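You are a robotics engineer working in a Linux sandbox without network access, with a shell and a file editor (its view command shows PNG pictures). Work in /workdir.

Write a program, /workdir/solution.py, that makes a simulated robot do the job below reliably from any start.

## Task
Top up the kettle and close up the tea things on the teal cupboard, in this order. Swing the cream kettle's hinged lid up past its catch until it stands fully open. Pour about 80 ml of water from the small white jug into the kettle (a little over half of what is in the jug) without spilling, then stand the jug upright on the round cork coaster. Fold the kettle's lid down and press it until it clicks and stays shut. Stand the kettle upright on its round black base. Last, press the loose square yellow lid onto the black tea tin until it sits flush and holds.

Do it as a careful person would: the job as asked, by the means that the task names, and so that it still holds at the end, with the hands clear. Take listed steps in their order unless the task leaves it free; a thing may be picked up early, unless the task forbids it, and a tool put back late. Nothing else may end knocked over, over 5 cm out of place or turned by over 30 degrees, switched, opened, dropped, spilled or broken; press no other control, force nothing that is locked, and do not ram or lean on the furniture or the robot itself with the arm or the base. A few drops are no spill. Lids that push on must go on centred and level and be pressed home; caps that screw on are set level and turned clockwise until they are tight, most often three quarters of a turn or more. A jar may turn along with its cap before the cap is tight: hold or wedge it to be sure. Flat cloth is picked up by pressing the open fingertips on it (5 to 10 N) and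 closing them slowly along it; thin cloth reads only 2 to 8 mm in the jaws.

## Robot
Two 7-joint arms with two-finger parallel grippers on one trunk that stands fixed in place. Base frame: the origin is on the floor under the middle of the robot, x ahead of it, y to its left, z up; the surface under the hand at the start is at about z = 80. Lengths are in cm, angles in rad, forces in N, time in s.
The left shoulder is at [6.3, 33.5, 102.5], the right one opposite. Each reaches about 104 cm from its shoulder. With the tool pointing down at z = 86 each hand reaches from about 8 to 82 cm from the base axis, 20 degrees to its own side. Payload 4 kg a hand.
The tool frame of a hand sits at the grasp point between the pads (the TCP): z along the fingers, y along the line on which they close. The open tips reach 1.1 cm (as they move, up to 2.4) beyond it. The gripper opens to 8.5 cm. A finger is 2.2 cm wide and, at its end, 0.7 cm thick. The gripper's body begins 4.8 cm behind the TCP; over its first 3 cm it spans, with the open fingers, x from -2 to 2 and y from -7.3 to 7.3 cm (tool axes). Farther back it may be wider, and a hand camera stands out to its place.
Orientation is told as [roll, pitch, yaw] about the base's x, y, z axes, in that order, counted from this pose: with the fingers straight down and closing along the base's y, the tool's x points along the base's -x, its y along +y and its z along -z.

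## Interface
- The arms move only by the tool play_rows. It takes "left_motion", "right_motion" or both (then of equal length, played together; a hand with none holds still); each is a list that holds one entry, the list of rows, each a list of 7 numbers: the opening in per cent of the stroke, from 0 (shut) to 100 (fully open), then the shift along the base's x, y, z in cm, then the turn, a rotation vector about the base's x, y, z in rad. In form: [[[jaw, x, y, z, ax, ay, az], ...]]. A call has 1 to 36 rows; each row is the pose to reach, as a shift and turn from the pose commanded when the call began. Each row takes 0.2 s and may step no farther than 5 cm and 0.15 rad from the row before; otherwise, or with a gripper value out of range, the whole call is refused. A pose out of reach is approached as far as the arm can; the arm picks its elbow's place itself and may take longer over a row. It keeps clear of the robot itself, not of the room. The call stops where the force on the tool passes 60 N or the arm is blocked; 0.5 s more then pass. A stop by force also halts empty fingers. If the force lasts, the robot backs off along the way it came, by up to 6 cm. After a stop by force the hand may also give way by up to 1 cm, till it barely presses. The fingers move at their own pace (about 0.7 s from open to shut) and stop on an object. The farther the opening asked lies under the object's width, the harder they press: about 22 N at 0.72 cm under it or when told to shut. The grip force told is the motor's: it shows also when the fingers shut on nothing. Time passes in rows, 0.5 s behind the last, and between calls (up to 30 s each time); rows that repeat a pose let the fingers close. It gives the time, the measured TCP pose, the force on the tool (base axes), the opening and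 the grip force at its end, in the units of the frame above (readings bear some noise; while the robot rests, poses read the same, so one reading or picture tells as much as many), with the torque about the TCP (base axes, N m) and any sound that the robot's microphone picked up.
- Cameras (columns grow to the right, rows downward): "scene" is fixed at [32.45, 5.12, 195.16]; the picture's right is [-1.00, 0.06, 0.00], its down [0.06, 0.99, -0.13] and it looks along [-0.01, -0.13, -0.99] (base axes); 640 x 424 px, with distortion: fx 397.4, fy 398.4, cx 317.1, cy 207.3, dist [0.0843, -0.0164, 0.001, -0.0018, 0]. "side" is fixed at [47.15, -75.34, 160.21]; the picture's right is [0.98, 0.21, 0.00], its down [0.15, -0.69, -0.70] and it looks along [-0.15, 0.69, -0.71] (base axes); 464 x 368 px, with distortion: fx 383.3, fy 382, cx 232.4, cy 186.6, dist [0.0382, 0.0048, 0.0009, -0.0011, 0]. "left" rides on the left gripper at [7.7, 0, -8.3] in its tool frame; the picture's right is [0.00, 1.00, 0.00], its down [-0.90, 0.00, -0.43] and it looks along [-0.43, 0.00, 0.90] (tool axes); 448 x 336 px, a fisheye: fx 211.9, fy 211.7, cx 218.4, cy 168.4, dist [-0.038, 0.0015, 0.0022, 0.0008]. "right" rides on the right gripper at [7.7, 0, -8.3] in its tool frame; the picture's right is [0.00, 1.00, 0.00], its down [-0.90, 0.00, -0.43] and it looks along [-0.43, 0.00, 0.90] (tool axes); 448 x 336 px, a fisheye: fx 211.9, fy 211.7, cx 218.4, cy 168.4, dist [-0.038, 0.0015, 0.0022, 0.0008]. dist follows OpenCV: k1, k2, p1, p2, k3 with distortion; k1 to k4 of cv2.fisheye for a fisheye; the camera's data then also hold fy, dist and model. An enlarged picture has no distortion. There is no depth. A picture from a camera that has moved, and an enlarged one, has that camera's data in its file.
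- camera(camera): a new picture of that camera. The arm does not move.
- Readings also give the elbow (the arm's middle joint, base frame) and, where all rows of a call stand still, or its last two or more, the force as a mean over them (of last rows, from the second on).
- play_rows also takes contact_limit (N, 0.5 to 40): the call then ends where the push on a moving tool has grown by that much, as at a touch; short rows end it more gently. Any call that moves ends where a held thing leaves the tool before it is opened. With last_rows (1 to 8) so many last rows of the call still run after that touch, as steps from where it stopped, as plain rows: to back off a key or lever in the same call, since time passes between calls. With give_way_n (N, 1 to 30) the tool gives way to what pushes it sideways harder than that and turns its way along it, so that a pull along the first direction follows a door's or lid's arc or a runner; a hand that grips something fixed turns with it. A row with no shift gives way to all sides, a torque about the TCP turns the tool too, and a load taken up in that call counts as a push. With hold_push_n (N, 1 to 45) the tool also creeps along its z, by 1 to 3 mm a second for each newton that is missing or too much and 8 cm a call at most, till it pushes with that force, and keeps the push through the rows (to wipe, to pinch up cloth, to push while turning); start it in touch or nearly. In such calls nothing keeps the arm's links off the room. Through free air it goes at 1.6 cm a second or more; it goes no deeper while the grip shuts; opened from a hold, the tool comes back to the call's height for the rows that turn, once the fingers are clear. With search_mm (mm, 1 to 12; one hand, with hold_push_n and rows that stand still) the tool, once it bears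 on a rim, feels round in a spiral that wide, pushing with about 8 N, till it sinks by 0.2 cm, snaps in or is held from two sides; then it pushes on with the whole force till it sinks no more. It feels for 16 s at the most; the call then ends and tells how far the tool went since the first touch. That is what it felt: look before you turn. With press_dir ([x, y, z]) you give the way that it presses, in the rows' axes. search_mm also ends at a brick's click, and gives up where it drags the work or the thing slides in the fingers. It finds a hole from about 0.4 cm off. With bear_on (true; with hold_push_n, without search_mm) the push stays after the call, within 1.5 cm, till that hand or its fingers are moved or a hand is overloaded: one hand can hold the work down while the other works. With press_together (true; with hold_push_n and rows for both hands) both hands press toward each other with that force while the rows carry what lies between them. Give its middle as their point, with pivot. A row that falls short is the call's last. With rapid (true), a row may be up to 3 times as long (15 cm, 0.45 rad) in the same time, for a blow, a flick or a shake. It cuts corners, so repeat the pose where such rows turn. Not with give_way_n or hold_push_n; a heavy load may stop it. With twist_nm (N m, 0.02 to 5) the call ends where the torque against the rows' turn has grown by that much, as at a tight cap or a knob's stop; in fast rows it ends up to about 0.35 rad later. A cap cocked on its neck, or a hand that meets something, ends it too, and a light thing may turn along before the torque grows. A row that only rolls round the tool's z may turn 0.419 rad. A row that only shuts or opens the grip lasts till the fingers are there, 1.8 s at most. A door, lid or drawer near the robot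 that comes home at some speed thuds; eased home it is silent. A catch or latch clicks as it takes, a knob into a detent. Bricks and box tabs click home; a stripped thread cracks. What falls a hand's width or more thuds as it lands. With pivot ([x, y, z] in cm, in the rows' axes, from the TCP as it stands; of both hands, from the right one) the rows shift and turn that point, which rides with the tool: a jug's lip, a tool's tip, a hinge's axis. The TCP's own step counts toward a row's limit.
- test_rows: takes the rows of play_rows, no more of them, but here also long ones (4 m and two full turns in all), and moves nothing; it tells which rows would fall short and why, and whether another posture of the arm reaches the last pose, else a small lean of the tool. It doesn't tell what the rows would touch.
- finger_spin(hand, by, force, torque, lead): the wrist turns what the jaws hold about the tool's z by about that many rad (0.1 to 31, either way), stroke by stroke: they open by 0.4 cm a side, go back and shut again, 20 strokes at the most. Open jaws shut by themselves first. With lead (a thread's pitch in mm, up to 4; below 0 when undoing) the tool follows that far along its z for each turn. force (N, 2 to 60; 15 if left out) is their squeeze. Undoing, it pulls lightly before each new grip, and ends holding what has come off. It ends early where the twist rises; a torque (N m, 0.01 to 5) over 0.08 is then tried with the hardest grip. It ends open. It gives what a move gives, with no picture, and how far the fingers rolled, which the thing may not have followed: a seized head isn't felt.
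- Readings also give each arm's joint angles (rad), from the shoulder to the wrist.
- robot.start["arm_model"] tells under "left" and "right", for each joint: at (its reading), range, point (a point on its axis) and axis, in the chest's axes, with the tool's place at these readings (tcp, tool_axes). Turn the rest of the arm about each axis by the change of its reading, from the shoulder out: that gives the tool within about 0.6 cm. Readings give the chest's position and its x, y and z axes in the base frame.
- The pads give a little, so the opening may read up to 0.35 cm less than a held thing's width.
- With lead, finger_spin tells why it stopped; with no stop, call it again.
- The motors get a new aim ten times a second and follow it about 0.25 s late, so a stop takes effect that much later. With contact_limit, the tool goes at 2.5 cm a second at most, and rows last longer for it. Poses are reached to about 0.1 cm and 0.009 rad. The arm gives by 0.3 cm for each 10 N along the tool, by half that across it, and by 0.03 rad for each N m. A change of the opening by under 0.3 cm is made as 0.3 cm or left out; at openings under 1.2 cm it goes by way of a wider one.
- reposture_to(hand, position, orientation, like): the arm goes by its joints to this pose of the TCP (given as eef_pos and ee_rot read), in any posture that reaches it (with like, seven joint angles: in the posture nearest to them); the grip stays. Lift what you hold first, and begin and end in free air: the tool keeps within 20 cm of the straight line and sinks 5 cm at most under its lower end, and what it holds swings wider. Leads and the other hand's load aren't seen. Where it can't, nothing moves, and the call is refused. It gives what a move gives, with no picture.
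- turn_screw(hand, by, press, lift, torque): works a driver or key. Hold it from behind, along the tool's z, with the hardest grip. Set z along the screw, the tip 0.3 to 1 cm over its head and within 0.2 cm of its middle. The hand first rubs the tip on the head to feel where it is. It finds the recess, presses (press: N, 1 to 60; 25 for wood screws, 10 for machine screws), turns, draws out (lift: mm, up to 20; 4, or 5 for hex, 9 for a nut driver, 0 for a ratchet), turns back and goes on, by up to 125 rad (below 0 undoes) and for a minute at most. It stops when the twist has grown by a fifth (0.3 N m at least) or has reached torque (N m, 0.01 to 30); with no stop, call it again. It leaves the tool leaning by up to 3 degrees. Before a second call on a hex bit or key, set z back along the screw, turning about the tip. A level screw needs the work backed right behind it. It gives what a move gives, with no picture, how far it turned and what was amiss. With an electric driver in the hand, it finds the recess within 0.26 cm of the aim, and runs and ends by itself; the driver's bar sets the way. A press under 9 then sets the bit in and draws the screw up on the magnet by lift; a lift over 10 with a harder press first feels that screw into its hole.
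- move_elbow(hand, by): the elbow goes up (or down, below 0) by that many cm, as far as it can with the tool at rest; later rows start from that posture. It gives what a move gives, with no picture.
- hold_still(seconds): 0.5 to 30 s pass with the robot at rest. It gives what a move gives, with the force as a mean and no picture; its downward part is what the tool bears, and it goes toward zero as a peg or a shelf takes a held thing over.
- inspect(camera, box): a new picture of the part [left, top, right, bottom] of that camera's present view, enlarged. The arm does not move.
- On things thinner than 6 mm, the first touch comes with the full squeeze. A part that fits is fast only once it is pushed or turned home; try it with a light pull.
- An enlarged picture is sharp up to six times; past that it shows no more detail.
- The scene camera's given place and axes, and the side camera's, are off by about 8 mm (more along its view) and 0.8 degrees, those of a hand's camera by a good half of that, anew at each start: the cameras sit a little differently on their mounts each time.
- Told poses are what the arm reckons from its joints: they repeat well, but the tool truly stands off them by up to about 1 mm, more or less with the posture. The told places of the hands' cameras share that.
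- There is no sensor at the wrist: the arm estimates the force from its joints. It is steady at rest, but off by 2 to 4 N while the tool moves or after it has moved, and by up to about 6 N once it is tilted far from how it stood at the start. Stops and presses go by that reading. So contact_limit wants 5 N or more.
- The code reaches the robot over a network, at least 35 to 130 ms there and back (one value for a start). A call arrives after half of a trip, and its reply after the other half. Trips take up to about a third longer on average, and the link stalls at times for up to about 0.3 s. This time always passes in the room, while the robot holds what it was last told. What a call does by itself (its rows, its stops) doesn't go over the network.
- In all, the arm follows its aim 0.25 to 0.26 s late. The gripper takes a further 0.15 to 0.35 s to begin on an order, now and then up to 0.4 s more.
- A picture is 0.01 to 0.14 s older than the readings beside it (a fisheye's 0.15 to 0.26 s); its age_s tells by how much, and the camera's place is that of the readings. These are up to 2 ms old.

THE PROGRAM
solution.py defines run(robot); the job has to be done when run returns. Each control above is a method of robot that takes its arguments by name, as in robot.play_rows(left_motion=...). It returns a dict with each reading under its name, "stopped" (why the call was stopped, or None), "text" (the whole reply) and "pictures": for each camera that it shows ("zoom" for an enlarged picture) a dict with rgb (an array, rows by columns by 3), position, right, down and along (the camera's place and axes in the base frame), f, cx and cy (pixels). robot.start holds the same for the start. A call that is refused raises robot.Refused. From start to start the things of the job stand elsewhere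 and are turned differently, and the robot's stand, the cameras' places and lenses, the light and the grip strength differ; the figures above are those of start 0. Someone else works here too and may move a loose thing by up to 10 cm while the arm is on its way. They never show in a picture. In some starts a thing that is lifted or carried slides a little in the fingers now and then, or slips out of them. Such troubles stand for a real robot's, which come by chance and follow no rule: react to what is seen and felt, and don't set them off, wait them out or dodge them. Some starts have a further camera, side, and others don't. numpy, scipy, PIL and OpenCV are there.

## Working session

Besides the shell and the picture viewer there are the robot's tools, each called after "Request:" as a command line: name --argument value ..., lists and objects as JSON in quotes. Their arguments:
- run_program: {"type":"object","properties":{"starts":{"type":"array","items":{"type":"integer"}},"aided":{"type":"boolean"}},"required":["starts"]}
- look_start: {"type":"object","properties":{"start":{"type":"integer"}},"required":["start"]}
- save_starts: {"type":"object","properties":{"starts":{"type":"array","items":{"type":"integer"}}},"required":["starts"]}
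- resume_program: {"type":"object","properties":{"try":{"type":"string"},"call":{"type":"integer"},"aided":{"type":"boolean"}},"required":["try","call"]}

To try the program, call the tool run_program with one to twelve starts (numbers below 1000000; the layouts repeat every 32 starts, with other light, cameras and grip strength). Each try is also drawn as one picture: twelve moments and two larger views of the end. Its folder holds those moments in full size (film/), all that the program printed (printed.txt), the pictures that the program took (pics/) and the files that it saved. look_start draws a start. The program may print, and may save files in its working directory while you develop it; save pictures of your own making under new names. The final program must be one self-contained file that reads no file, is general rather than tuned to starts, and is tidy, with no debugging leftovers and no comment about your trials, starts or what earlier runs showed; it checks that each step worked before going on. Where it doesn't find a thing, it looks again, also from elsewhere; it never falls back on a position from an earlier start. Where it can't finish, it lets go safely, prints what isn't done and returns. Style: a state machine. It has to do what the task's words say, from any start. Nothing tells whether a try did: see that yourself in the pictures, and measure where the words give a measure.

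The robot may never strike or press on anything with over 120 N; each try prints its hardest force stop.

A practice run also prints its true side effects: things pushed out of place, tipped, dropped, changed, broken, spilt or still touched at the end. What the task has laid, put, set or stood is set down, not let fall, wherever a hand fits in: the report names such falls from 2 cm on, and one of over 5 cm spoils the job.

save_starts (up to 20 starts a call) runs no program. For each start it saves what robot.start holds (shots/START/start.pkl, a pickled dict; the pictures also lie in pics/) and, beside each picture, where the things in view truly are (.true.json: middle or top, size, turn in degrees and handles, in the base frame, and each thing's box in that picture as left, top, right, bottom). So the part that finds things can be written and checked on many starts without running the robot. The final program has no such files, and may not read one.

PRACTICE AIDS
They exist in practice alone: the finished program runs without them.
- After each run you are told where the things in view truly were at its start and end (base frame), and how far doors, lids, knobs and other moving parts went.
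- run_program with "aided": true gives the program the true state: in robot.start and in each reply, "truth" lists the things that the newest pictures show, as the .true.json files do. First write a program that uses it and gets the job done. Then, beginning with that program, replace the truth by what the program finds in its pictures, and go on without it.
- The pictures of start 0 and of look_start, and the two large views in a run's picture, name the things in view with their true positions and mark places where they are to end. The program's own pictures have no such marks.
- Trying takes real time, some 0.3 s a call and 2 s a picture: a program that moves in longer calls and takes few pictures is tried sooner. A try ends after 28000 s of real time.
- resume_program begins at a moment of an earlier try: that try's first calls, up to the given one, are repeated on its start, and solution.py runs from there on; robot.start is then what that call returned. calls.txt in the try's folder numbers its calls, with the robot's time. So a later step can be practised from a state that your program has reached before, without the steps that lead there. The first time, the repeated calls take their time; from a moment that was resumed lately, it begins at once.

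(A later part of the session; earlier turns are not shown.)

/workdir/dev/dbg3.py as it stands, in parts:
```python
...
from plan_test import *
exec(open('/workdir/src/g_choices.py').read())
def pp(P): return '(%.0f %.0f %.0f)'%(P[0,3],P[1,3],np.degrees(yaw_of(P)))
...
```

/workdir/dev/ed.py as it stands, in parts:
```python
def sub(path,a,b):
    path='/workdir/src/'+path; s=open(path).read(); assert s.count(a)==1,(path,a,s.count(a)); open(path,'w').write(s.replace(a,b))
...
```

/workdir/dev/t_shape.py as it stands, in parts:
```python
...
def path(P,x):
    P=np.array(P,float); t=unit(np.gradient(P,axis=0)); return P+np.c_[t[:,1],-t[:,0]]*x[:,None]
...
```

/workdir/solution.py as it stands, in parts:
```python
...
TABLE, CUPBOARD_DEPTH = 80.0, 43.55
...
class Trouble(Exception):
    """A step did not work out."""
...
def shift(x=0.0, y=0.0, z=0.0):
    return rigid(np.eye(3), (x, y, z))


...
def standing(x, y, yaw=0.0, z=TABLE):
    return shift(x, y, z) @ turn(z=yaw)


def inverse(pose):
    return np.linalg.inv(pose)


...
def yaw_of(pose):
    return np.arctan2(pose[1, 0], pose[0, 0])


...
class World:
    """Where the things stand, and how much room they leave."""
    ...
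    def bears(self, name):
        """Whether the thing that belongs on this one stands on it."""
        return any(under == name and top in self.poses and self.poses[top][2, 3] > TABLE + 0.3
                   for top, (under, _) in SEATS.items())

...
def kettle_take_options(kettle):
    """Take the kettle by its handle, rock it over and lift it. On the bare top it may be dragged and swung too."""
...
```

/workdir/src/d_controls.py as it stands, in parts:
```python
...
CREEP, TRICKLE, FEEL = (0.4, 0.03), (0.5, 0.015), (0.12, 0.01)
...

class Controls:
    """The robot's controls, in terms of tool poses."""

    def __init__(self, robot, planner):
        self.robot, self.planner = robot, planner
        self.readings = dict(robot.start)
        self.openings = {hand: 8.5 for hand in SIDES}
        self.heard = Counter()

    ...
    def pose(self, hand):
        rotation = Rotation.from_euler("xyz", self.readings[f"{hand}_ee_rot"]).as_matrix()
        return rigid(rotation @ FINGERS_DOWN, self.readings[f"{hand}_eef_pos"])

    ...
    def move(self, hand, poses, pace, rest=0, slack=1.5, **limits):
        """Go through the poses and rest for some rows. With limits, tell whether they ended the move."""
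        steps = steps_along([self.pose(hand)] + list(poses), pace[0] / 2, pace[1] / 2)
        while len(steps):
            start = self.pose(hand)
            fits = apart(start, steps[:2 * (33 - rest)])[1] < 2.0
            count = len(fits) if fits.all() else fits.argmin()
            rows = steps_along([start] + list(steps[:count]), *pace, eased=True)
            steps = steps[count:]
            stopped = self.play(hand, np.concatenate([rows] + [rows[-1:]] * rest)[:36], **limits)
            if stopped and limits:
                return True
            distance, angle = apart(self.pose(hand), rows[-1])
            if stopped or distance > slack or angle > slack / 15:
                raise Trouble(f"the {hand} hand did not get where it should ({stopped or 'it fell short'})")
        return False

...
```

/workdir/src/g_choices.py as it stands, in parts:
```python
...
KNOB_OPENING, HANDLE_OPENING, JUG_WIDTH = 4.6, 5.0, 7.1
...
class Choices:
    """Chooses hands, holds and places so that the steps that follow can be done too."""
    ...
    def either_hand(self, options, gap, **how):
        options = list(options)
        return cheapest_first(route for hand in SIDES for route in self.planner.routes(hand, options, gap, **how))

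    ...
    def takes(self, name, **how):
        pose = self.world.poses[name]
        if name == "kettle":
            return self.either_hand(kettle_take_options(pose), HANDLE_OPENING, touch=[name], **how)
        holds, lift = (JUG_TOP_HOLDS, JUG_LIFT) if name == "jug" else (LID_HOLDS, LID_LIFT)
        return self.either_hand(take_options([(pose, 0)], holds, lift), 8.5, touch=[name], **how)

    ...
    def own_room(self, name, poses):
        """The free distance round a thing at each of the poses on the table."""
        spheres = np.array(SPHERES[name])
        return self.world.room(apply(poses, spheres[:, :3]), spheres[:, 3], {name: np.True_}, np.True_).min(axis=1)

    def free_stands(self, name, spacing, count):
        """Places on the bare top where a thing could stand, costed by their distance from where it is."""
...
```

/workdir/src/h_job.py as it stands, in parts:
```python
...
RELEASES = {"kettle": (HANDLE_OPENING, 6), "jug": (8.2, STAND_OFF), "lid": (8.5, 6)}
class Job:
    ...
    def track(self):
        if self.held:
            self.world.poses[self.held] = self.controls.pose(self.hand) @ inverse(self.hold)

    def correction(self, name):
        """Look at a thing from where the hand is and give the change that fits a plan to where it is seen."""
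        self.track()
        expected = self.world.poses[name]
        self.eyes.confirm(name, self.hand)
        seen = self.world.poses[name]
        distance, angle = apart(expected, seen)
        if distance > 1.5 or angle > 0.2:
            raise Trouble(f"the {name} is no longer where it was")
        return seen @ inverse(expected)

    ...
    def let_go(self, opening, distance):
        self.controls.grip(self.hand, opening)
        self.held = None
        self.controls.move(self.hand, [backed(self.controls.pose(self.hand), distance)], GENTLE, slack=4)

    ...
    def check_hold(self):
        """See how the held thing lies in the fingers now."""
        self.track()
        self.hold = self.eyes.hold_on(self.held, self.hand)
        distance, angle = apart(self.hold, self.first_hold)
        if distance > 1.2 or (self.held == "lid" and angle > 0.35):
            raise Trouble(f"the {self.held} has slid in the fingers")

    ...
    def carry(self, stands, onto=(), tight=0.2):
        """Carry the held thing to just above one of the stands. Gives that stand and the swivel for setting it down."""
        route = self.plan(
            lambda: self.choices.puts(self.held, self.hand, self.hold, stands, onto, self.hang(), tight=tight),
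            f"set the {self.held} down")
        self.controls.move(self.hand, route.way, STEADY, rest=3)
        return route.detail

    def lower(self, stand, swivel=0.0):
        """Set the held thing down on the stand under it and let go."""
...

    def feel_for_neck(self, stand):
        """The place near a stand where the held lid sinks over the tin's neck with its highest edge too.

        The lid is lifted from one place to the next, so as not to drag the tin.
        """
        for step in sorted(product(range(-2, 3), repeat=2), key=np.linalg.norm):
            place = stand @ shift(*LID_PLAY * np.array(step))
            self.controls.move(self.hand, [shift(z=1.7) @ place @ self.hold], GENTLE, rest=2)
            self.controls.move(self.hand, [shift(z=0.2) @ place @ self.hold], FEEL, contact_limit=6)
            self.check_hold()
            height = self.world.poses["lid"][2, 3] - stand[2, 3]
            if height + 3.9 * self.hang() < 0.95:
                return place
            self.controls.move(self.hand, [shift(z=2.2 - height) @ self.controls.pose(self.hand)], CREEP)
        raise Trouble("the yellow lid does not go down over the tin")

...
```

View /workdir/v/m.png

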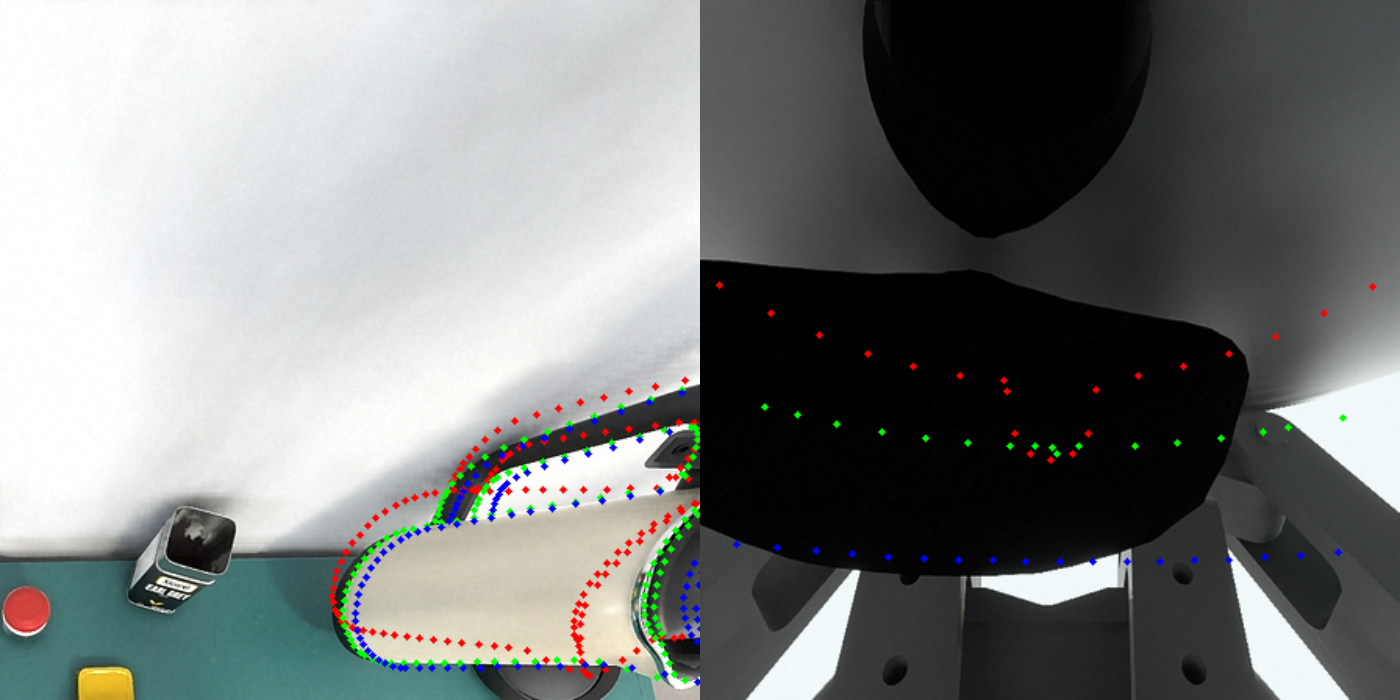

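```bash
cd /workdir; python - <<'E'
import sys; sys.path.insert(0,'dev')
from ed import sub, between
sub('g_choices.py','''            return self.either_hand(kettle_take_options(pose), HANDLE_OPENING, touch=[name], **how)
''','''            needed = min(0.3, self.own_room(name, pose[None])[0] - 0.3) if pose[2, 3] < TABLE + 0.5 else -np.inf
            options = [option for option in kettle_take_options(pose)
                       if self.own_room(name, option.poses[1:] @ inverse(option.detail[1])).min() > needed]
            return self.either_hand(options, HANDLE_OPENING, touch=[name], **how)
''')
sub('d_controls.py','''class Controls:''','''class Blocked(Trouble):
    """A hand did not get where it should."""


class Controls:''')
sub('d_controls.py','''raise Trouble(f"the {hand} hand did not get''','''raise Blocked(f"the {hand} hand did not get''')
sub('h_job.py','''            self.track()
            if np.linalg.norm((self.world.poses[self.held] - self.taken_from)[:2, 3]) > 1.5:
                self.controls.move(self.hand, [shift(z=3) @ self.controls.pose(self.hand)], CREEP, slack=4)
                stands = [(self.taken_from, 0)] + self.choices.free_stands(self.held, 7.0, 8)
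                self.taken_from, _ = self.carry(stands, tight=-1)
            self.lower(self.taken_from)
''','''            self.put_back()
''')
sub('h_job.py','''    def feel_for_neck(self, stand):''','''    def put_back(self):
        """Set the held thing down where it was taken, or near there. A kettle that jams is let go where it bears."""
        self.track()
        if np.linalg.norm((self.world.poses[self.held] - self.taken_from)[:2, 3]) > 1.5:
            self.controls.move(self.hand, [shift(z=3) @ self.controls.pose(self.hand)], CREEP, slack=4)
            stands = [(self.taken_from, 0)] + self.choices.free_stands(self.held, 7.0, 8)
            self.taken_from, _ = self.carry(stands, tight=-1)
            with suppress(Trouble):
                self.check_hold()
        try:
            self.lower(self.taken_from)
        except Blocked:
            down = shift(z=-7) @ self.controls.pose(self.hand)
            if self.held != "kettle" or not self.controls.move(self.hand, [down], CREEP, contact_limit=9):
                raise
            self.let_go(*RELEASES["kettle"])

    def feel_for_neck(self, stand):''')
E
./build.sh; awk 'length>120' solution.py; python - <<'E'
from solution import *
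w=World(); w.wall=68.3
w.poses=dict(kettle=standing(53.8,-8.7,0.02),base=standing(52,-34.6),tin=standing(62.4,18.4),plug=shift(66.8,-46,98))
c=Choices(w,None); c.either_hand=lambda o,*a,**k:o
import time; t=time.time(); o=c.takes('kettle'); print(len(o),time.time()-t,c.own_room('kettle',w.poses['kettle'][None]))
for x in o[:9]: 
    P=x.poses[-1]@inverse(x.detail[1]); print(np.round(P[:3,3],1),round(yaw_of(P),2),x.cost)
for y in np.arange(0,6.3,.785):
    w.poses['kettle']=standing(53.8,-8.7,y); print(len(c.takes('kettle')),end=' ')
w.poses['kettle']=standing(52,-34.6,-1.6,TABLE+1.7); print(len(c.takes('kettle')))
E
```

```text
1859 solution.py
72 0.07371854782104492 [0.80237992]
[52.6 -8.7 87.5] 0.02 0.5
[ 51.9 -11.7  87.5] -0.48 1.5
[51.8 -5.8 87.5] 0.52 1.5
[57.6 -8.6 87.5] 0.02 0.0
[ 56.4 -14.   87.5] -0.48 1.0
[56.2 -3.3 87.5] 0.52 1.0
[52.6 -8.7 87.5] 0.02 1.0
[ 51.9 -11.7  87.5] -0.48 2.0
[51.8 -5.8 87.5] 0.52 2.0
72 84 84 96 72 96 96 96 72 12
```

```bash
cd /workdir; cp solution.py keep_059.py
```

```text
(no output)
```

Request:
run_program --starts '[249,246]'

```text
start 249: the program ran to its end; ended at 516 s after 216 calls; force stops 0; side effects: none; picture: runs/059_start249/film.png
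truly, at the start (base frame, cm): kettle lid middle [54.3, -8.5, 99.9], turned to -0.0 degrees (shut 0.0, open 82.0); milk jug middle [33.2, 10.4, 85.0], turned 173.0 degrees; kettle middle [57.1, -8.5, 89.8], turned 2.0 degrees; coaster middle [31.5, 25.4, 80.3], turned -30.0 degrees; electric kettle base top [52.0, -34.6, 81.7], turned 63.0 degrees; tea tin middle [62.4, 18.4, 85.6], turned -108.0 degrees; lid middle [46.0, 27.0, 80.9], turned 0.0 degrees; teaspoon middle [35.0, 37.0, 80.7], turned 10.0 degrees
truly, at the end (base frame, cm): kettle lid middle [52.0, -35.0, 101.5], turned to -0.0 degrees (shut 0.0, open 82.0); milk jug middle [33.1, 24.3, 85.6], turned -39.0 degrees; kettle middle [51.7, -37.8, 91.4], turned -95.0 degrees; coaster middle [31.5, 25.4, 80.3], turned -30.0 degrees; electric kettle base top [52.0, -34.6, 81.7], turned 62.0 degrees; tea tin middle [62.6, 18.4, 85.6], turned -108.0 degrees; kettle switch middle [41.9, -39.3, 83.8], turned to 0.0 degrees (shut 0.0, open 14.0); kettle plug middle [66.8, -46.0, 98.0], turned -90.0 degrees; teaspoon middle [35.0, 37.0, 80.7], turned 10.0 degrees; dial middle [57.0, 38.0, 84.8], turned to 0.0 degrees (shut 0.0, open 355.0); kettle base middle [52.0, -34.6, 81.1], turned -28.0 degrees; kettle cord middle [61.9, -35.7, 86.4]; kitchen timer middle [57.0, 38.0, 81.7], turned -90.0 degrees; teapot middle [39.6, 75.0, 91.9], turned 0.0 degrees; lid middle [62.6, 18.4, 90.7], turned 162.0 degrees
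truly, parts that move: kettle lid turns from 0 (shut) to 82 (open) degrees: -0 at the start, -0 to 82 on the way, -0 at the end; dial turns from 0 (shut) to 355 (open) degrees: 0 at the start, 0 to 0 on the way, 0 at the end; kettle switch turns from 0 (shut) to 14 (open) degrees: 0 at the start, 0 to 0 on the way, 0 at the end; left tea cupboard door turns from 0 (shut) to 108 (open) degrees: 0 at the start, 0 to 0 on the way, 0 at the end
take_jug: the hand met something on its way to the jug
Poured: 81 of 138 ml
The kettle stands 0.2 cm off the middle of its base and leans by 0 deg
Done: the kettle's lid clicked shut and the tin's lid snapped home

start 246: the program ran to its end; ended at 578 s after 235 calls; force stops 0; side effects: none; picture: runs/059_start246/film.png
truly, at the start (base frame, cm): kettle lid middle [58.7, -2.5, 99.9], turned to -0.0 degrees (shut 0.0, open 82.0); milk jug middle [32.9, -6.8, 85.0], turned 99.0 degrees; kettle middle [57.5, 0.0, 89.8], turned 117.0 degrees; coaster middle [31.4, 23.1, 80.3], turned -177.0 degrees; electric kettle base top [52.0, -29.6, 81.7], turned 56.0 degrees; tea tin middle [59.9, 20.6, 85.6], turned 97.0 degrees
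truly, at the end (base frame, cm): kettle lid middle [52.1, -29.6, 101.5], turned to -0.0 degrees (shut 0.0, open 82.0); milk jug middle [30.5, 24.8, 85.6], turned 120.0 degrees; kettle middle [50.5, -32.0, 91.4], turned -123.0 degrees; coaster middle [31.4, 23.1, 80.3], turned -177.0 degrees; electric kettle base top [51.9, -29.6, 81.7], turned 56.0 degrees; tea tin middle [60.1, 20.6, 85.6], turned 97.0 degrees; kettle plug middle [66.8, -41.0, 98.0], turned -90.0 degrees; kettle switch middle [41.1, -28.8, 83.8], turned to 0.0 degrees (shut 0.0, open 14.0); teaspoon middle [35.0, 42.0, 80.7], turned 10.0 degrees; dial middle [57.0, 43.0, 84.8], turned to 0.0 degrees (shut 0.0, open 355.0); kitchen timer middle [57.0, 43.0, 81.7], turned -90.0 degrees; lid middle [60.1, 20.6, 90.7], turned -82.0 degrees; kettle base middle [51.9, -29.6, 81.1], turned -34.0 degrees; kettle cord middle [62.6, -31.0, 86.0]
truly, parts that move: kettle lid turns from 0 (shut) to 82 (open) degrees: -0 at the start, -0 to 82 on the way, -0 at the end; dial turns from 0 (shut) to 355 (open) degrees: 0 at the start, 0 to 0 on the way, 0 at the end; kettle switch turns from 0 (shut) to 14 (open) degrees: -0 at the start, -0 to -0 on the way, 0 at the end; left tea cupboard door turns from 0 (shut) to 108 (open) degrees: 0 at the start, 0 to 0 on the way, 0 at the end
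arrange: the jug has slid in the fingers
Poured: 81 of 139 ml
The kettle stands 0.4 cm off the middle of its base and leans by 0 deg
Done: the kettle's lid clicked shut and the tin's lid snapped home
```

```bash
cd /workdir; uptime; ps aux --sort=-%cpu | head -5 | cut -c1-150; stat -c '%y %n' runs/059_*/{solution.py,film.png,calls.txt} runs/058_*/film.png; for d in runs/059_*; do ls -l --time-style=full-iso $d/pics | sed -n '2p;$p'; done
```

```text
 07:15:29 up 22:46,  0 users,  load average: 0.06, 0.07, 0.11
USER       PID %CPU %MEM    VSZ   RSS TTY      STAT START   TIME COMMAND
root     11236  0.4  0.0      0     0 ?        I    01:27   1:28 [kdamond.0]
root         1  0.2  0.3  67704 15452 ?        S<Ll Dec25   3:59 /process_api --firecracker-init --addr 0.0.0.0:2024 --max-ws-buffer-size 32768 --bloc
root     14699  0.0  0.0      0     0 ?        I    05:38   0:00 [kworker/0:0-virtio_vsock]
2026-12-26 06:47:57.427901515 +0000 runs/059_start246/solution.py
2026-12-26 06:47:57.739417415 +0000 runs/059_start249/solution.py
1970-01-01 00:00:00.000000000 +0000 runs/059_start246/film.png
1970-01-01 00:00:00.000000000 +0000 runs/059_start249/film.png
1970-01-01 00:00:00.000000000 +0000 runs/059_start246/calls.txt
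1970-01-01 00:00:00.000000000 +0000 runs/059_start249/calls.txt
1970-01-01 00:00:00.000000000 +0000 runs/058_start243/film.png
1970-01-01 00:00:00.000000000 +0000 runs/058_start244/film.png
1970-01-01 00:00:00.000000000 +0000 runs/058_start245/film.png
1970-01-01 00:00:00.000000000 +0000 runs/058_start246/film.png
1970-01-01 00:00:00.000000000 +0000 runs/058_start247/film.png
1970-01-01 00:00:00.000000000 +0000 runs/058_start248/film.png
1970-01-01 00:00:00.000000000 +0000 runs/058_start249/film.png
1970-01-01 00:00:00.000000000 +0000 runs/058_start250/film.png
1970-01-01 00:00:00.000000000 +0000 runs/058_start251/film.png
1970-01-01 00:00:00.000000000 +0000 runs/058_start252/film.png
1970-01-01 00:00:00.000000000 +0000 runs/058_start370/film.png
1970-01-01 00:00:00.000000000 +0000 runs/058_start402/film.png
-rw-r--r-- 1 agent agent    267 1970-01-01 00:00:00.000000000 +0000 000_left.json
-rw-r--r-- 1 agent agent 249156 1970-01-01 00:00:00.000000000 +0000 272_zoom.png
-rw-r--r-- 1 agent agent    266 1970-01-01 00:00:00.000000000 +0000 000_left.json
-rw-r--r-- 1 agent agent 240479 1970-01-01 00:00:00.000000000 +0000 252_zoom.png
```

Request:
run_program --starts '[221,222,223,224,225,226,228,229,230,231]'

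```text
start 221: the program ran to its end; ended at 469 s after 203 calls; force stops 0; side effects: none; picture: runs/060_start221/film.png
truly, at the start (base frame, cm): kettle lid middle [62.0, -7.5, 99.9], turned to -0.0 degrees (shut 0.0, open 82.0); milk jug middle [56.5, 16.8, 85.0], turned 145.0 degrees; kettle middle [59.3, -6.5, 89.8], turned 160.0 degrees; coaster middle [40.0, 19.2, 80.3], turned -126.0 degrees; electric kettle base top [56.9, -36.2, 81.7], turned -99.0 degrees; tea tin middle [64.8, 32.2, 85.6], turned 84.0 degrees; kettle cord middle [62.3, -45.8, 87.4]
truly, at the end (base frame, cm): kettle lid middle [57.1, -36.5, 101.5], turned to -0.0 degrees (shut 0.0, open 82.0); milk jug middle [38.4, 20.1, 85.6], turned 151.0 degrees; kettle middle [57.0, -39.3, 91.4], turned -90.0 degrees; coaster middle [40.0, 19.2, 80.3], turned -126.0 degrees; electric kettle base top [56.9, -36.2, 81.7], turned -99.0 degrees; tea tin middle [64.8, 32.1, 85.6], turned 84.0 degrees; kettle switch middle [47.3, -41.6, 83.8], turned to 0.0 degrees (shut 0.0, open 14.0); teaspoon middle [40.0, 42.0, 80.7], turned 10.0 degrees; kettle plug middle [71.8, -41.0, 98.0], turned -90.0 degrees; kettle cord middle [62.3, -45.9, 87.3]; lid middle [64.8, 32.1, 90.7], turned -97.0 degrees; dial middle [62.0, 43.0, 84.8], turned to 0.0 degrees (shut 0.0, open 355.0); kettle base middle [56.9, -36.2, 81.1], turned 171.0 degrees; kitchen timer middle [62.0, 43.0, 81.7], turned -90.0 degrees
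truly, parts that move: kettle lid turns from 0 (shut) to 82 (open) degrees: -0 at the start, -0 to 82 on the way, -0 at the end; dial turns from 0 (shut) to 355 (open) degrees: 0 at the start, 0 to 0 on the way, 0 at the end; kettle switch turns from 0 (shut) to 14 (open) degrees: -0 at the start, -0 to -0 on the way, 0 at the end; left tea cupboard door turns from 0 (shut) to 108 (open) degrees: 0 at the start, 0 to 0 on the way, 0 at the end
Poured: 82 of 140 ml
The kettle stands 0.1 cm off the middle of its base and leans by 0 deg
Done: the kettle's lid clicked shut and the tin's lid snapped home

start 222: the program ran to its end; ended at 473 s after 191 calls; force stops 0; side effects: none; picture: runs/060_start222/film.png
truly, at the start (base frame, cm): kettle lid middle [35.0, -10.1, 99.9], turned to -0.0 degrees (shut 0.0, open 82.0); milk jug middle [46.4, 6.0, 85.0], turned -88.0 degrees; kettle middle [37.8, -10.3, 89.8], turned -4.0 degrees; coaster middle [33.4, 22.8, 80.3], turned -107.0 degrees; electric kettle base top [42.0, -36.5, 81.7], turned -20.0 degrees; tea tin middle [56.7, 28.3, 85.6], turned 83.0 degrees; kettle switch middle [39.6, -20.1, 82.2], turned to -0.0 degrees (shut 0.0, open 14.0); lid middle [46.0, 27.0, 80.9], turned 0.0 degrees
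truly, at the end (base frame, cm): kettle lid middle [42.2, -36.8, 101.5], turned to -0.0 degrees (shut 0.0, open 82.0); milk jug middle [32.2, 24.0, 85.6], turned 145.0 degrees; kettle middle [42.0, -39.6, 91.4], turned -93.0 degrees; coaster middle [33.4, 22.7, 80.3], turned -107.0 degrees; electric kettle base top [42.0, -36.5, 81.7], turned -20.0 degrees; tea tin middle [56.7, 28.2, 85.6], turned 83.0 degrees; kettle switch middle [32.2, -41.5, 83.8], turned to 0.0 degrees (shut 0.0, open 14.0); kettle plug middle [66.8, -46.0, 98.0], turned -90.0 degrees; lid middle [56.7, 28.2, 90.7], turned -7.0 degrees; teaspoon middle [35.0, 37.0, 80.7], turned 10.0 degrees; kettle base middle [42.0, -36.5, 81.1], turned -110.0 degrees; dial middle [57.0, 38.0, 84.8], turned to 0.0 degrees (shut 0.0, open 355.0); kettle cord middle [59.8, -45.7, 84.7]; kitchen timer middle [57.0, 38.0, 81.7], turned -90.0 degrees; teapot middle [39.6, 75.0, 91.9], turned 0.0 degrees
truly, parts that move: kettle lid turns from 0 (shut) to 82 (open) degrees: -0 at the start, -0 to 82 on the way, -0 at the end; kettle switch turns from 0 (shut) to 14 (open) degrees: -0 at the start, -0 to -0 on the way, 0 at the end; dial turns from 0 (shut) to 355 (open) degrees: 0 at the start, 0 to 0 on the way, 0 at the end; left tea cupboard door turns from 0 (shut) to 108 (open) degrees: 0 at the start, 0 to 0 on the way, 0 at the end
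take_jug: found no way to take the jug
Poured: 82 of 139 ml
The kettle stands 0.1 cm off the middle of its base and leans by 1 deg
Done: the kettle's lid clicked shut and the tin's lid snapped home

start 223: the program ran to its end; ended at 400 s after 182 calls; force stops 0; side effects: none; picture: runs/060_start223/film.png
truly, at the start (base frame, cm): kettle lid middle [54.6, -7.3, 99.9], turned to -0.0 degrees (shut 0.0, open 82.0); milk jug middle [31.2, -0.5, 85.0], turned 86.0 degrees; kettle middle [57.4, -7.7, 89.8], turned -7.0 degrees; coaster middle [31.9, 25.2, 80.3], turned -162.0 degrees; electric kettle base top [55.9, -38.2, 81.7], turned 76.0 degrees; tea tin middle [48.5, 16.8, 85.6], turned 26.0 degrees; lid middle [46.0, 27.0, 80.9], turned 0.0 degrees; teaspoon middle [35.0, 37.0, 80.7], turned 10.0 degrees
truly, at the end (base frame, cm): kettle lid middle [56.0, -38.8, 101.5], turned to -0.0 degrees (shut 0.0, open 82.0); milk jug middle [30.6, 26.5, 85.6], turned 141.0 degrees; kettle middle [55.9, -41.6, 91.4], turned -92.0 degrees; coaster middle [31.9, 25.2, 80.3], turned -162.0 degrees; electric kettle base top [55.9, -38.2, 81.7], turned 76.0 degrees; tea tin middle [48.5, 16.8, 85.6], turned 26.0 degrees; kettle switch middle [46.1, -43.6, 83.8], turned to 0.0 degrees (shut 0.0, open 14.0); kettle plug middle [66.8, -46.0, 98.0], turned -90.0 degrees; teaspoon middle [35.0, 37.0, 80.7], turned 10.0 degrees; dial middle [57.0, 38.0, 84.8], turned to 0.0 degrees (shut 0.0, open 355.0); lid middle [48.5, 16.8, 90.7], turned 25.0 degrees; kitchen timer middle [57.0, 38.0, 81.7], turned -90.0 degrees; kettle base middle [55.9, -38.2, 81.1], turned -14.0 degrees; kettle cord middle [63.5, -36.2, 86.0]; teapot middle [39.6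, 75.0, 91.9], turned 0.0 degrees
truly, parts that move: kettle lid turns from 0 (shut) to 82 (open) degrees: -0 at the start, -0 to 82 on the way, -0 at the end; dial turns from 0 (shut) to 355 (open) degrees: 0 at the start, 0 to 0 on the way, 0 at the end; kettle switch turns from 0 (shut) to 14 (open) degrees: -0 at the start, -0 to -0 on the way, 0 at the end; left tea cupboard door turns from 0 (shut) to 108 (open) degrees: 0 at the start, 0 to 0 on the way, 0 at the end
Poured: 82 of 139 ml
The kettle stands 0.3 cm off the middle of its base and leans by 1 deg
Done: the kettle's lid clicked shut and the tin's lid snapped home

start 224: the program ran to its end; ended at 468 s after 200 calls; force stops 0; side effects: none; picture: runs/060_start224/film.png
truly, at the start (base frame, cm): kettle lid middle [37.8, -13.0, 99.9], turned to -0.0 degrees (shut 0.0, open 82.0); milk jug middle [55.1, 3.4, 85.0], turned -177.0 degrees; kettle middle [35.0, -12.8, 89.8], turned 177.0 degrees; coaster middle [36.9, 12.5, 80.3], turned 20.0 degrees; electric kettle base top [56.1, -36.7, 81.7], turned -62.0 degrees; tea tin middle [62.0, 19.3, 85.6], turned 75.0 degrees; kettle switch middle [33.1, -3.0, 82.2], turned to -0.0 degrees (shut 0.0, open 14.0); lid middle [46.0, 27.0, 80.9], turned 0.0 degrees
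truly, at the end (base frame, cm): kettle lid middle [56.2, -37.1, 101.5], turned to -0.0 degrees (shut 0.0, open 82.0); milk jug middle [35.2, 13.5, 85.6], turned 144.0 degrees; kettle middle [55.3, -39.7, 91.4], turned -107.0 degrees; coaster middle [36.9, 12.5, 80.3], turned 19.0 degrees; electric kettle base top [56.1, -36.7, 81.7], turned -62.0 degrees; tea tin middle [62.0, 19.2, 85.6], turned 75.0 degrees; kettle switch middle [45.4, -39.2, 83.8], turned to 0.0 degrees (shut 0.0, open 14.0); kettle plug middle [66.8, -46.0, 98.0], turned -90.0 degrees; teaspoon middle [35.0, 37.0, 80.7], turned 10.0 degrees; dial middle [57.0, 38.0, 84.8], turned to 0.0 degrees (shut 0.0, open 355.0); kitchen timer middle [57.0, 38.0, 81.7], turned -90.0 degrees; kettle cord middle [62.3, -50.2, 86.3]; kettle base middle [56.1, -36.7, 81.1], turned -152.0 degrees; teapot middle [39.6, 75.0, 91.9], turned 0.0 degrees; lid middle [62.0, 19.2, 90.7], turned 165.0 degrees
truly, parts that move: kettle lid turns from 0 (shut) to 82 (open) degrees: -0 at the start, -0 to 82 on the way, -0 at the end; kettle switch turns from 0 (shut) to 14 (open) degrees: -0 at the start, -0 to -0 on the way, 0 at the end; dial turns from 0 (shut) to 355 (open) degrees: 0 at the start, 0 to 0 on the way, 0 at the end; left tea cupboard door turns from 0 (shut) to 108 (open) degrees: 0 at the start, 0 to 0 on the way, 0 at the end
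Poured: 81 of 141 ml
The kettle stands 0.3 cm off the middle of its base and leans by 1 deg
Done: the kettle's lid clicked shut and the tin's lid snapped home

start 225: the program ran to its end; ended at 410 s after 177 calls; force stops 0; side effects: none; picture: runs/060_start225/film.png
truly, at the start (base frame, cm): kettle lid middle [45.4, -16.8, 99.9], turned to -0.0 degrees (shut 0.0, open 82.0); milk jug middle [40.7, 4.1, 85.0], turned 12.0 degrees; kettle middle [45.5, -14.0, 89.8], turned 90.0 degrees; coaster middle [32.2, 20.0, 80.3], turned 61.0 degrees; electric kettle base top [40.8, -38.5, 81.7], turned -67.0 degrees; tea tin middle [60.9, 14.4, 85.6], turned -126.0 degrees; lid middle [46.0, 27.0, 80.9], turned 0.0 degrees
truly, at the end (base frame, cm): kettle lid middle [40.9, -38.5, 101.5], turned to -0.0 degrees (shut 0.0, open 82.0); milk jug middle [33.7, 19.2, 85.6], turned -33.0 degrees; kettle middle [40.8, -41.3, 91.4], turned -93.0 degrees; coaster middle [32.2, 20.0, 80.3], turned 61.0 degrees; electric kettle base top [40.8, -38.5, 81.7], turned -67.0 degrees; tea tin middle [61.0, 14.4, 85.6], turned -126.0 degrees; kettle switch middle [31.0, -43.3, 83.8], turned to 0.0 degrees (shut 0.0, open 14.0); kettle plug middle [66.8, -46.0, 98.0], turned -90.0 degrees; kettle cord middle [55.7, -48.2, 86.3]; kettle base middle [40.8, -38.5, 81.1], turned -157.0 degrees; teaspoon middle [35.0, 37.0, 80.7], turned 10.0 degrees; dial middle [57.0, 38.0, 84.8], turned to 0.0 degrees (shut 0.0, open 355.0); kitchen timer middle [57.0, 38.0, 81.7], turned -90.0 degrees; teapot middle [39.6, 75.0, 91.9], turned 0.0 degrees; lid middle [61.0, 14.4, 90.7], turned 144.0 degrees
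truly, parts that move: kettle lid turns from 0 (shut) to 82 (open) degrees: -0 at the start, -0 to 82 on the way, -0 at the end; dial turns from 0 (shut) to 355 (open) degrees: 0 at the start, 0 to 0 on the way, 0 at the end; kettle switch turns from 0 (shut) to 14 (open) degrees: -0 at the start, -0 to -0 on the way, 0 at the end; left tea cupboard door turns from 0 (shut) to 108 (open) degrees: 0 at the start, 0 to 0 on the way, 0 at the end
Poured: 82 of 140 ml
The kettle stands 0.3 cm off the middle of its base and leans by 0 deg
Done: the kettle's lid clicked shut and the tin's lid snapped home

start 226: the program ran to its end; ended at 444 s after 191 calls; force stops 0; side effects: none; picture: runs/060_start226/film.png
truly, at the start (base frame, cm): kettle lid middle [56.5, -12.5, 99.9], turned to -0.0 degrees (shut 0.0, open 82.0); milk jug middle [32.0, 1.9, 85.0], turned -91.0 degrees; kettle middle [53.7, -12.4, 89.8], turned 178.0 degrees; coaster middle [33.2, 25.4, 80.3], turned -39.0 degrees; electric kettle base top [57.4, -42.9, 81.7], turned -2.0 degrees; tea tin middle [52.8, 5.6, 85.6], turned -106.0 degrees; lid middle [46.0, 27.0, 80.9], turned 0.0 degrees; kettle switch middle [51.5, -2.7, 82.2], turned to -0.0 degrees (shut 0.0, open 14.0)
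truly, at the end (base frame, cm): kettle lid middle [57.7, -42.9, 101.5], turned to -0.0 degrees (shut 0.0, open 82.0); milk jug middle [31.6, 26.6, 85.6], turned 144.0 degrees; kettle middle [57.0, -45.7, 91.4], turned -102.0 degrees; coaster middle [33.2, 25.4, 80.3], turned -39.0 degrees; electric kettle base top [57.4, -42.9, 81.7], turned -2.0 degrees; tea tin middle [52.9, 5.6, 85.6], turned -105.0 degrees; kettle plug middle [66.8, -46.0, 98.0], turned -90.0 degrees; kettle switch middle [47.1, -46.1, 83.8], turned to 0.0 degrees (shut 0.0, open 14.0); teaspoon middle [35.0, 37.0, 80.7], turned 10.0 degrees; dial middle [57.0, 38.0, 84.8], turned to 0.0 degrees (shut 0.0, open 355.0); kitchen timer middle [57.0, 38.0, 81.7], turned -90.0 degrees; kettle base middle [57.4, -42.9, 81.1], turned -92.0 degrees; teapot middle [39.6, 75.0, 91.9], turned 0.0 degrees; kettle cord middle [66.9, -48.5, 84.5]
truly, parts that move: kettle lid turns from 0 (shut) to 82 (open) degrees: -0 at the start, -0 to 82 on the way, -0 at the end; kettle switch turns from 0 (shut) to 14 (open) degrees: -0 at the start, -0 to -0 on the way, 0 at the end; dial turns from 0 (shut) to 355 (open) degrees: 0 at the start, 0 to 0 on the way, 0 at the end; left tea cupboard door turns from 0 (shut) to 108 (open) degrees: 0 at the start, 0 to 0 on the way, 0 at the end
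Poured: 83 of 139 ml
The kettle stands 0.3 cm off the middle of its base and leans by 1 deg
Done: the kettle's lid clicked shut and the tin's lid snapped home

start 228: the program ran to its end; ended at 432 s after 185 calls; force stops 0; side effects: none; picture: runs/060_start228/film.png
truly, at the start (base frame, cm): kettle lid middle [52.8, -15.2, 99.9], turned to -0.0 degrees (shut 0.0, open 82.0); milk jug middle [32.6, 1.5, 85.0], turned 3.0 degrees; kettle middle [55.6, -15.3, 89.8], turned -2.0 degrees; coaster middle [32.2, 15.9, 80.3], turned -90.0 degrees; electric kettle base top [53.0, -37.7, 81.7], turned -100.0 degrees; tea tin middle [59.4, 16.9, 85.6], turned 144.0 degrees; lid middle [46.0, 22.0, 80.9], turned 0.0 degrees
truly, at the end (base frame, cm): kettle lid middle [53.1, -38.1, 101.5], turned to -0.0 degrees (shut 0.0, open 82.0); milk jug middle [30.9, 17.3, 85.6], turned 135.0 degrees; kettle middle [52.5, -40.8, 91.4], turned -100.0 degrees; coaster middle [32.2, 15.9, 80.3], turned -90.0 degrees; electric kettle base top [53.0, -37.7, 81.7], turned -100.0 degrees; tea tin middle [59.5, 16.9, 85.6], turned 144.0 degrees; kettle switch middle [42.6, -41.4, 83.8], turned to 0.0 degrees (shut 0.0, open 14.0); kettle plug middle [66.8, -51.0, 98.0], turned -90.0 degrees; teaspoon middle [35.0, 32.0, 80.7], turned 10.0 degrees; teapot middle [39.6, 70.0, 91.9], turned 0.0 degrees; dial middle [57.0, 33.0, 84.8], turned to 0.0 degrees (shut 0.0, open 355.0); kettle cord middle [58.8, -51.5, 85.1]; kettle base middle [53.0, -37.7, 81.1], turned 170.0 degrees; kitchen timer middle [57.0, 33.0, 81.7], turned -90.0 degrees; lid middle [59.5, 16.9, 90.7], turned -37.0 degrees
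truly, parts that move: kettle lid turns from 0 (shut) to 82 (open) degrees: -0 at the start, -0 to 82 on the way, -0 at the end; dial turns from 0 (shut) to 355 (open) degrees: 0 at the start, 0 to 0 on the way, 0 at the end; kettle switch turns from 0 (shut) to 14 (open) degrees: -0 at the start, -0 to -0 on the way, 0 at the end; left tea cupboard door turns from 0 (shut) to 108 (open) degrees: 0 at the start, 0 to 0 on the way, 0 at the end
Poured: 81 of 140 ml
The kettle stands 0.2 cm off the middle of its base and leans by 1 deg
Done: the kettle's lid clicked shut and the tin's lid snapped home

start 229: the program ran to its end; ended at 443 s after 195 calls; force stops 0; side effects: none; picture: runs/060_start229/film.png
truly, at the start (base frame, cm): kettle lid middle [53.4, -9.7, 99.9], turned to -0.0 degrees (shut 0.0, open 82.0); milk jug middle [29.9, 2.3, 85.0], turned -100.0 degrees; kettle middle [50.6, -9.6, 89.8], turned 180.0 degrees; coaster middle [33.2, 24.5, 80.3], turned 106.0 degrees; electric kettle base top [35.8, -39.0, 81.7], turned 22.0 degrees; tea tin middle [61.3, 9.1, 85.6], turned -19.0 degrees; lid middle [46.0, 27.0, 80.9], turned 0.0 degrees; kettle switch middle [48.2, 0.1, 82.2], turned to -0.0 degrees (shut 0.0, open 14.0)
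truly, at the end (base frame, cm): kettle lid middle [35.9, -39.5, 101.5], turned to -0.0 degrees (shut 0.0, open 82.0); milk jug middle [31.8, 25.8, 85.6], turned 131.0 degrees; kettle middle [35.6, -42.3, 91.4], turned -96.0 degrees; coaster middle [33.2, 24.5, 80.3], turned 106.0 degrees; electric kettle base top [35.8, -39.0, 81.7], turned 22.0 degrees; tea tin middle [61.4, 9.0, 85.6], turned -19.0 degrees; kettle plug middle [66.8, -46.0, 98.0], turned -90.0 degrees; kettle cord middle [55.6, -40.6, 86.7]; kettle switch middle [25.7, -43.6, 83.8], turned to 0.0 degrees (shut 0.0, open 14.0); kettle base middle [35.8, -39.0, 81.1], turned -68.0 degrees; teaspoon middle [35.0, 37.0, 80.7], turned 10.0 degrees; dial middle [57.0, 38.0, 84.8], turned to 0.0 degrees (shut 0.0, open 355.0); kitchen timer middle [57.0, 38.0, 81.7], turned -90.0 degrees; teapot middle [39.6, 75.0, 91.9], turned 0.0 degrees
truly, parts that move: kettle lid turns from 0 (shut) to 82 (open) degrees: -0 at the start, -0 to 82 on the way, -0 at the end; kettle switch turns from 0 (shut) to 14 (open) degrees: -0 at the start, -0 to -0 on the way, 0 at the end; dial turns from 0 (shut) to 355 (open) degrees: 0 at the start, 0 to 0 on the way, 0 at the end; left tea cupboard door turns from 0 (shut) to 108 (open) degrees: 0 at the start, 0 to 0 on the way, 0 at the end
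Poured: 83 of 138 ml
The kettle stands 0.2 cm off the middle of its base and leans by 0 deg
Done: the kettle's lid clicked shut and the tin's lid snapped home

start 230: the program ran to its end; ended at 503 s after 146 calls; force stops 0; side effects: milk jug is still touched; picture: runs/060_start230/film.png
truly, at the start (base frame, cm): kettle lid middle [41.5, -9.5, 99.9], turned to -0.0 degrees (shut 0.0, open 82.0); milk jug middle [32.4, 6.7, 85.0], turned -3.0 degrees; kettle middle [38.7, -9.1, 89.8], turned 172.0 degrees; coaster middle [32.1, 19.9, 80.3], turned 39.0 degrees; electric kettle base top [43.5, -32.5, 81.7], turned -4.0 degrees; tea tin middle [48.8, 14.3, 85.6], turned 16.0 degrees; kettle switch middle [37.7, 0.8, 82.2], turned to -0.0 degrees (shut 0.0, open 14.0); lid middle [46.0, 27.0, 80.9], turned 0.0 degrees
truly, at the end (base frame, cm): kettle lid middle [40.7, -6.4, 99.9], turned to -0.0 degrees (shut 0.0, open 82.0); milk jug middle [41.2, 42.1, 113.3], turned -1.0 degrees; kettle middle [40.6, -9.2, 89.8], turned -90.0 degrees; coaster middle [32.1, 19.9, 80.3], turned 39.0 degrees; electric kettle base top [43.5, -32.5, 81.7], turned -4.0 degrees; tea tin middle [48.8, 14.3, 85.6], turned 16.0 degrees; kettle plug middle [66.8, -46.0, 98.0], turned -90.0 degrees; teaspoon middle [35.0, 37.0, 80.7], turned 10.0 degrees; dial middle [57.0, 38.0, 84.8], turned to 0.0 degrees (shut 0.0, open 355.0); kettle base middle [43.5, -32.5, 81.1], turned -94.0 degrees; lid middle [46.0, 27.0, 80.9], turned 0.0 degrees; kettle cord middle [60.6, -41.4, 84.5]; kitchen timer middle [57.0, 38.0, 81.7], turned -90.0 degrees; teapot middle [39.6, 75.0, 91.9], turned 0.0 degrees
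truly, parts that move: kettle lid turns from 0 (shut) to 82 (open) degrees: -0 at the start, -0 to -0 on the way, -0 at the end; kettle switch turns from 0 (shut) to 14 (open) degrees: -0 at the start, -0 to -0 on the way, 0 at the end; dial turns from 0 (shut) to 355 (open) degrees: 0 at the start, 0 to 0 on the way, 0 at the end
arrange: the thing slipped out of the fingers
survey: the jug cannot be found
survey: the jug cannot be found
survey: the jug cannot be found
survey: the jug cannot be found
survey: the jug cannot be found
survey: the jug cannot be found
survey: the jug cannot be found
Not done: opening the kettle and pouring the water; standing the jug on the coaster; shutting the kettle; standing the kettle on its base; pressing the lid onto the tin; the last check

start 231: the program ran to its end; ended at 450 s after 196 calls; force stops 0; side effects: none; picture: runs/060_start231/film.png
truly, at the start (base frame, cm): kettle lid middle [58.6, -4.5, 99.9], turned to -0.0 degrees (shut 0.0, open 82.0); milk jug middle [36.6, 5.8, 85.0], turned 0.0 degrees; kettle middle [61.1, -3.3, 89.8], turned 27.0 degrees; coaster middle [38.1, 18.2, 80.3], turned -100.0 degrees; electric kettle base top [58.0, -37.9, 81.7], turned -105.0 degrees; tea tin middle [66.8, 16.7, 85.6], turned -47.0 degrees
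truly, at the end (base frame, cm): kettle lid middle [58.2, -37.5, 101.5], turned to -0.0 degrees (shut 0.0, open 82.0); milk jug middle [38.7, 16.5, 85.6], turned -72.0 degrees; kettle middle [58.0, -40.3, 91.4], turned -93.0 degrees; coaster middle [38.1, 18.2, 80.3], turned -100.0 degrees; electric kettle base top [58.1, -37.6, 81.7], turned -104.0 degrees; tea tin middle [66.9, 16.7, 85.6], turned -47.0 degrees; kettle switch middle [48.3, -42.2, 83.8], turned to 0.0 degrees (shut 0.0, open 14.0); teaspoon middle [40.0, 32.0, 80.7], turned 10.0 degrees; teapot middle [44.6, 70.0, 91.9], turned 0.0 degrees; kettle plug middle [71.8, -51.0, 98.0], turned -90.0 degrees; dial middle [62.0, 33.0, 84.8], turned to 0.0 degrees (shut 0.0, open 355.0); kettle base middle [58.1, -37.6, 81.1], turned 166.0 degrees; kettle cord middle [63.1, -51.4, 85.3]; kitchen timer middle [62.0, 33.0, 81.7], turned -90.0 degrees
truly, parts that move: kettle lid turns from 0 (shut) to 82 (open) degrees: -0 at the start, -0 to 82 on the way, -0 at the end; dial turns from 0 (shut) to 355 (open) degrees: 0 at the start, 0 to 0 on the way, 0 at the end; kettle switch turns from 0 (shut) to 14 (open) degrees: -0 at the start, -0 to -0 on the way, 0 at the end; left tea cupboard door turns from 0 (shut) to 108 (open) degrees: 0 at the start, 0 to 0 on the way, 0 at the end
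Poured: 80 of 140 ml
move_kettle: the thing slipped out of the fingers
The kettle stands 0.6 cm off the middle of its base and leans by 1 deg
Done: the kettle's lid clicked shut and the tin's lid snapped home
```

```bash
cd /workdir; cmp solution.py keep_059.py && cmp solution.py runs/060_start230/solution.py && echo same; sed -n 40,85p runs/060_start230/calls.txt | tr '\n' ';'; echo; ls runs/060_start230/pics/*zoom.png | xargs -n1 basename | tr '\n' ' '; python - <<'E'
import glob,cv2,numpy as np
ims=[]
for s,k in((226,3),(229,3),(230,3)):
    for f in sorted(glob.glob(f'runs/060_start{s}/pics/*_zoom.png'))[-k:]:
        im=cv2.resize(cv2.imread(f),(400,400)); cv2.putText(im,f'{s} {f[-12:-4]}',(5,20),0,.6,(0,0,255),2); ims.append(im)
cv2.imwrite('v/m.png',np.vstack([np.hstack(ims[i:i+3]) for i in (0,3,6)]))
E
grep -n -i "open(\|pickle\|truth\|\bstart [0-9]" solution.py | head
```

```text
same
40 128.2 s inspect;41 131.5 s play_rows;42 131.6 s inspect;43 134.8 s play_rows;44 136.9 s reposture_to;45 138.0 s play_rows;46 152.9 s play_rows;47 153.0 s inspect;48 154.4 s play_rows;49 158.8 s play_rows;50 161.0 s play_rows;51 163.0 s play_rows;52 163.0 s inspect;53 163.2 s test_rows;54 164.7 s play_rows;55 170.6 s play_rows;56 178.1 s play_rows;57 181.1 s play_rows;58 186.1 s play_rows;59 192.7 s play_rows;60 195.1 s play_rows;61 197.0 s play_rows;62 200.8 s play_rows;63 200.8 s camera;64 205.2 s play_rows;65 208.9 s play_rows;66 208.9 s camera;67 218.4 s play_rows;68 218.4 s camera;69 223.0 s play_rows;70 225.9 s play_rows;71 225.9 s camera;72 241.2 s play_rows;73 244.6 s play_rows;74 247.8 s play_rows;75 247.8 s camera;76 251.5 s play_rows;77 253.6 s play_rows;78 253.7 s camera;79 257.2 s play_rows;80 257.2 s camera;81 265.0 s play_rows;82 266.9 s play_rows;83 266.9 s camera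;84 284.8 s play_rows;85 287.6 s play_rows;
005_zoom.png 006_zoom.png 013_zoom.png 014_zoom.png 030_zoom.png 032_zoom.png 039_zoom.png 051_zoom.png 053_zoom.png 060_zoom.png 066_zoom.png 
```

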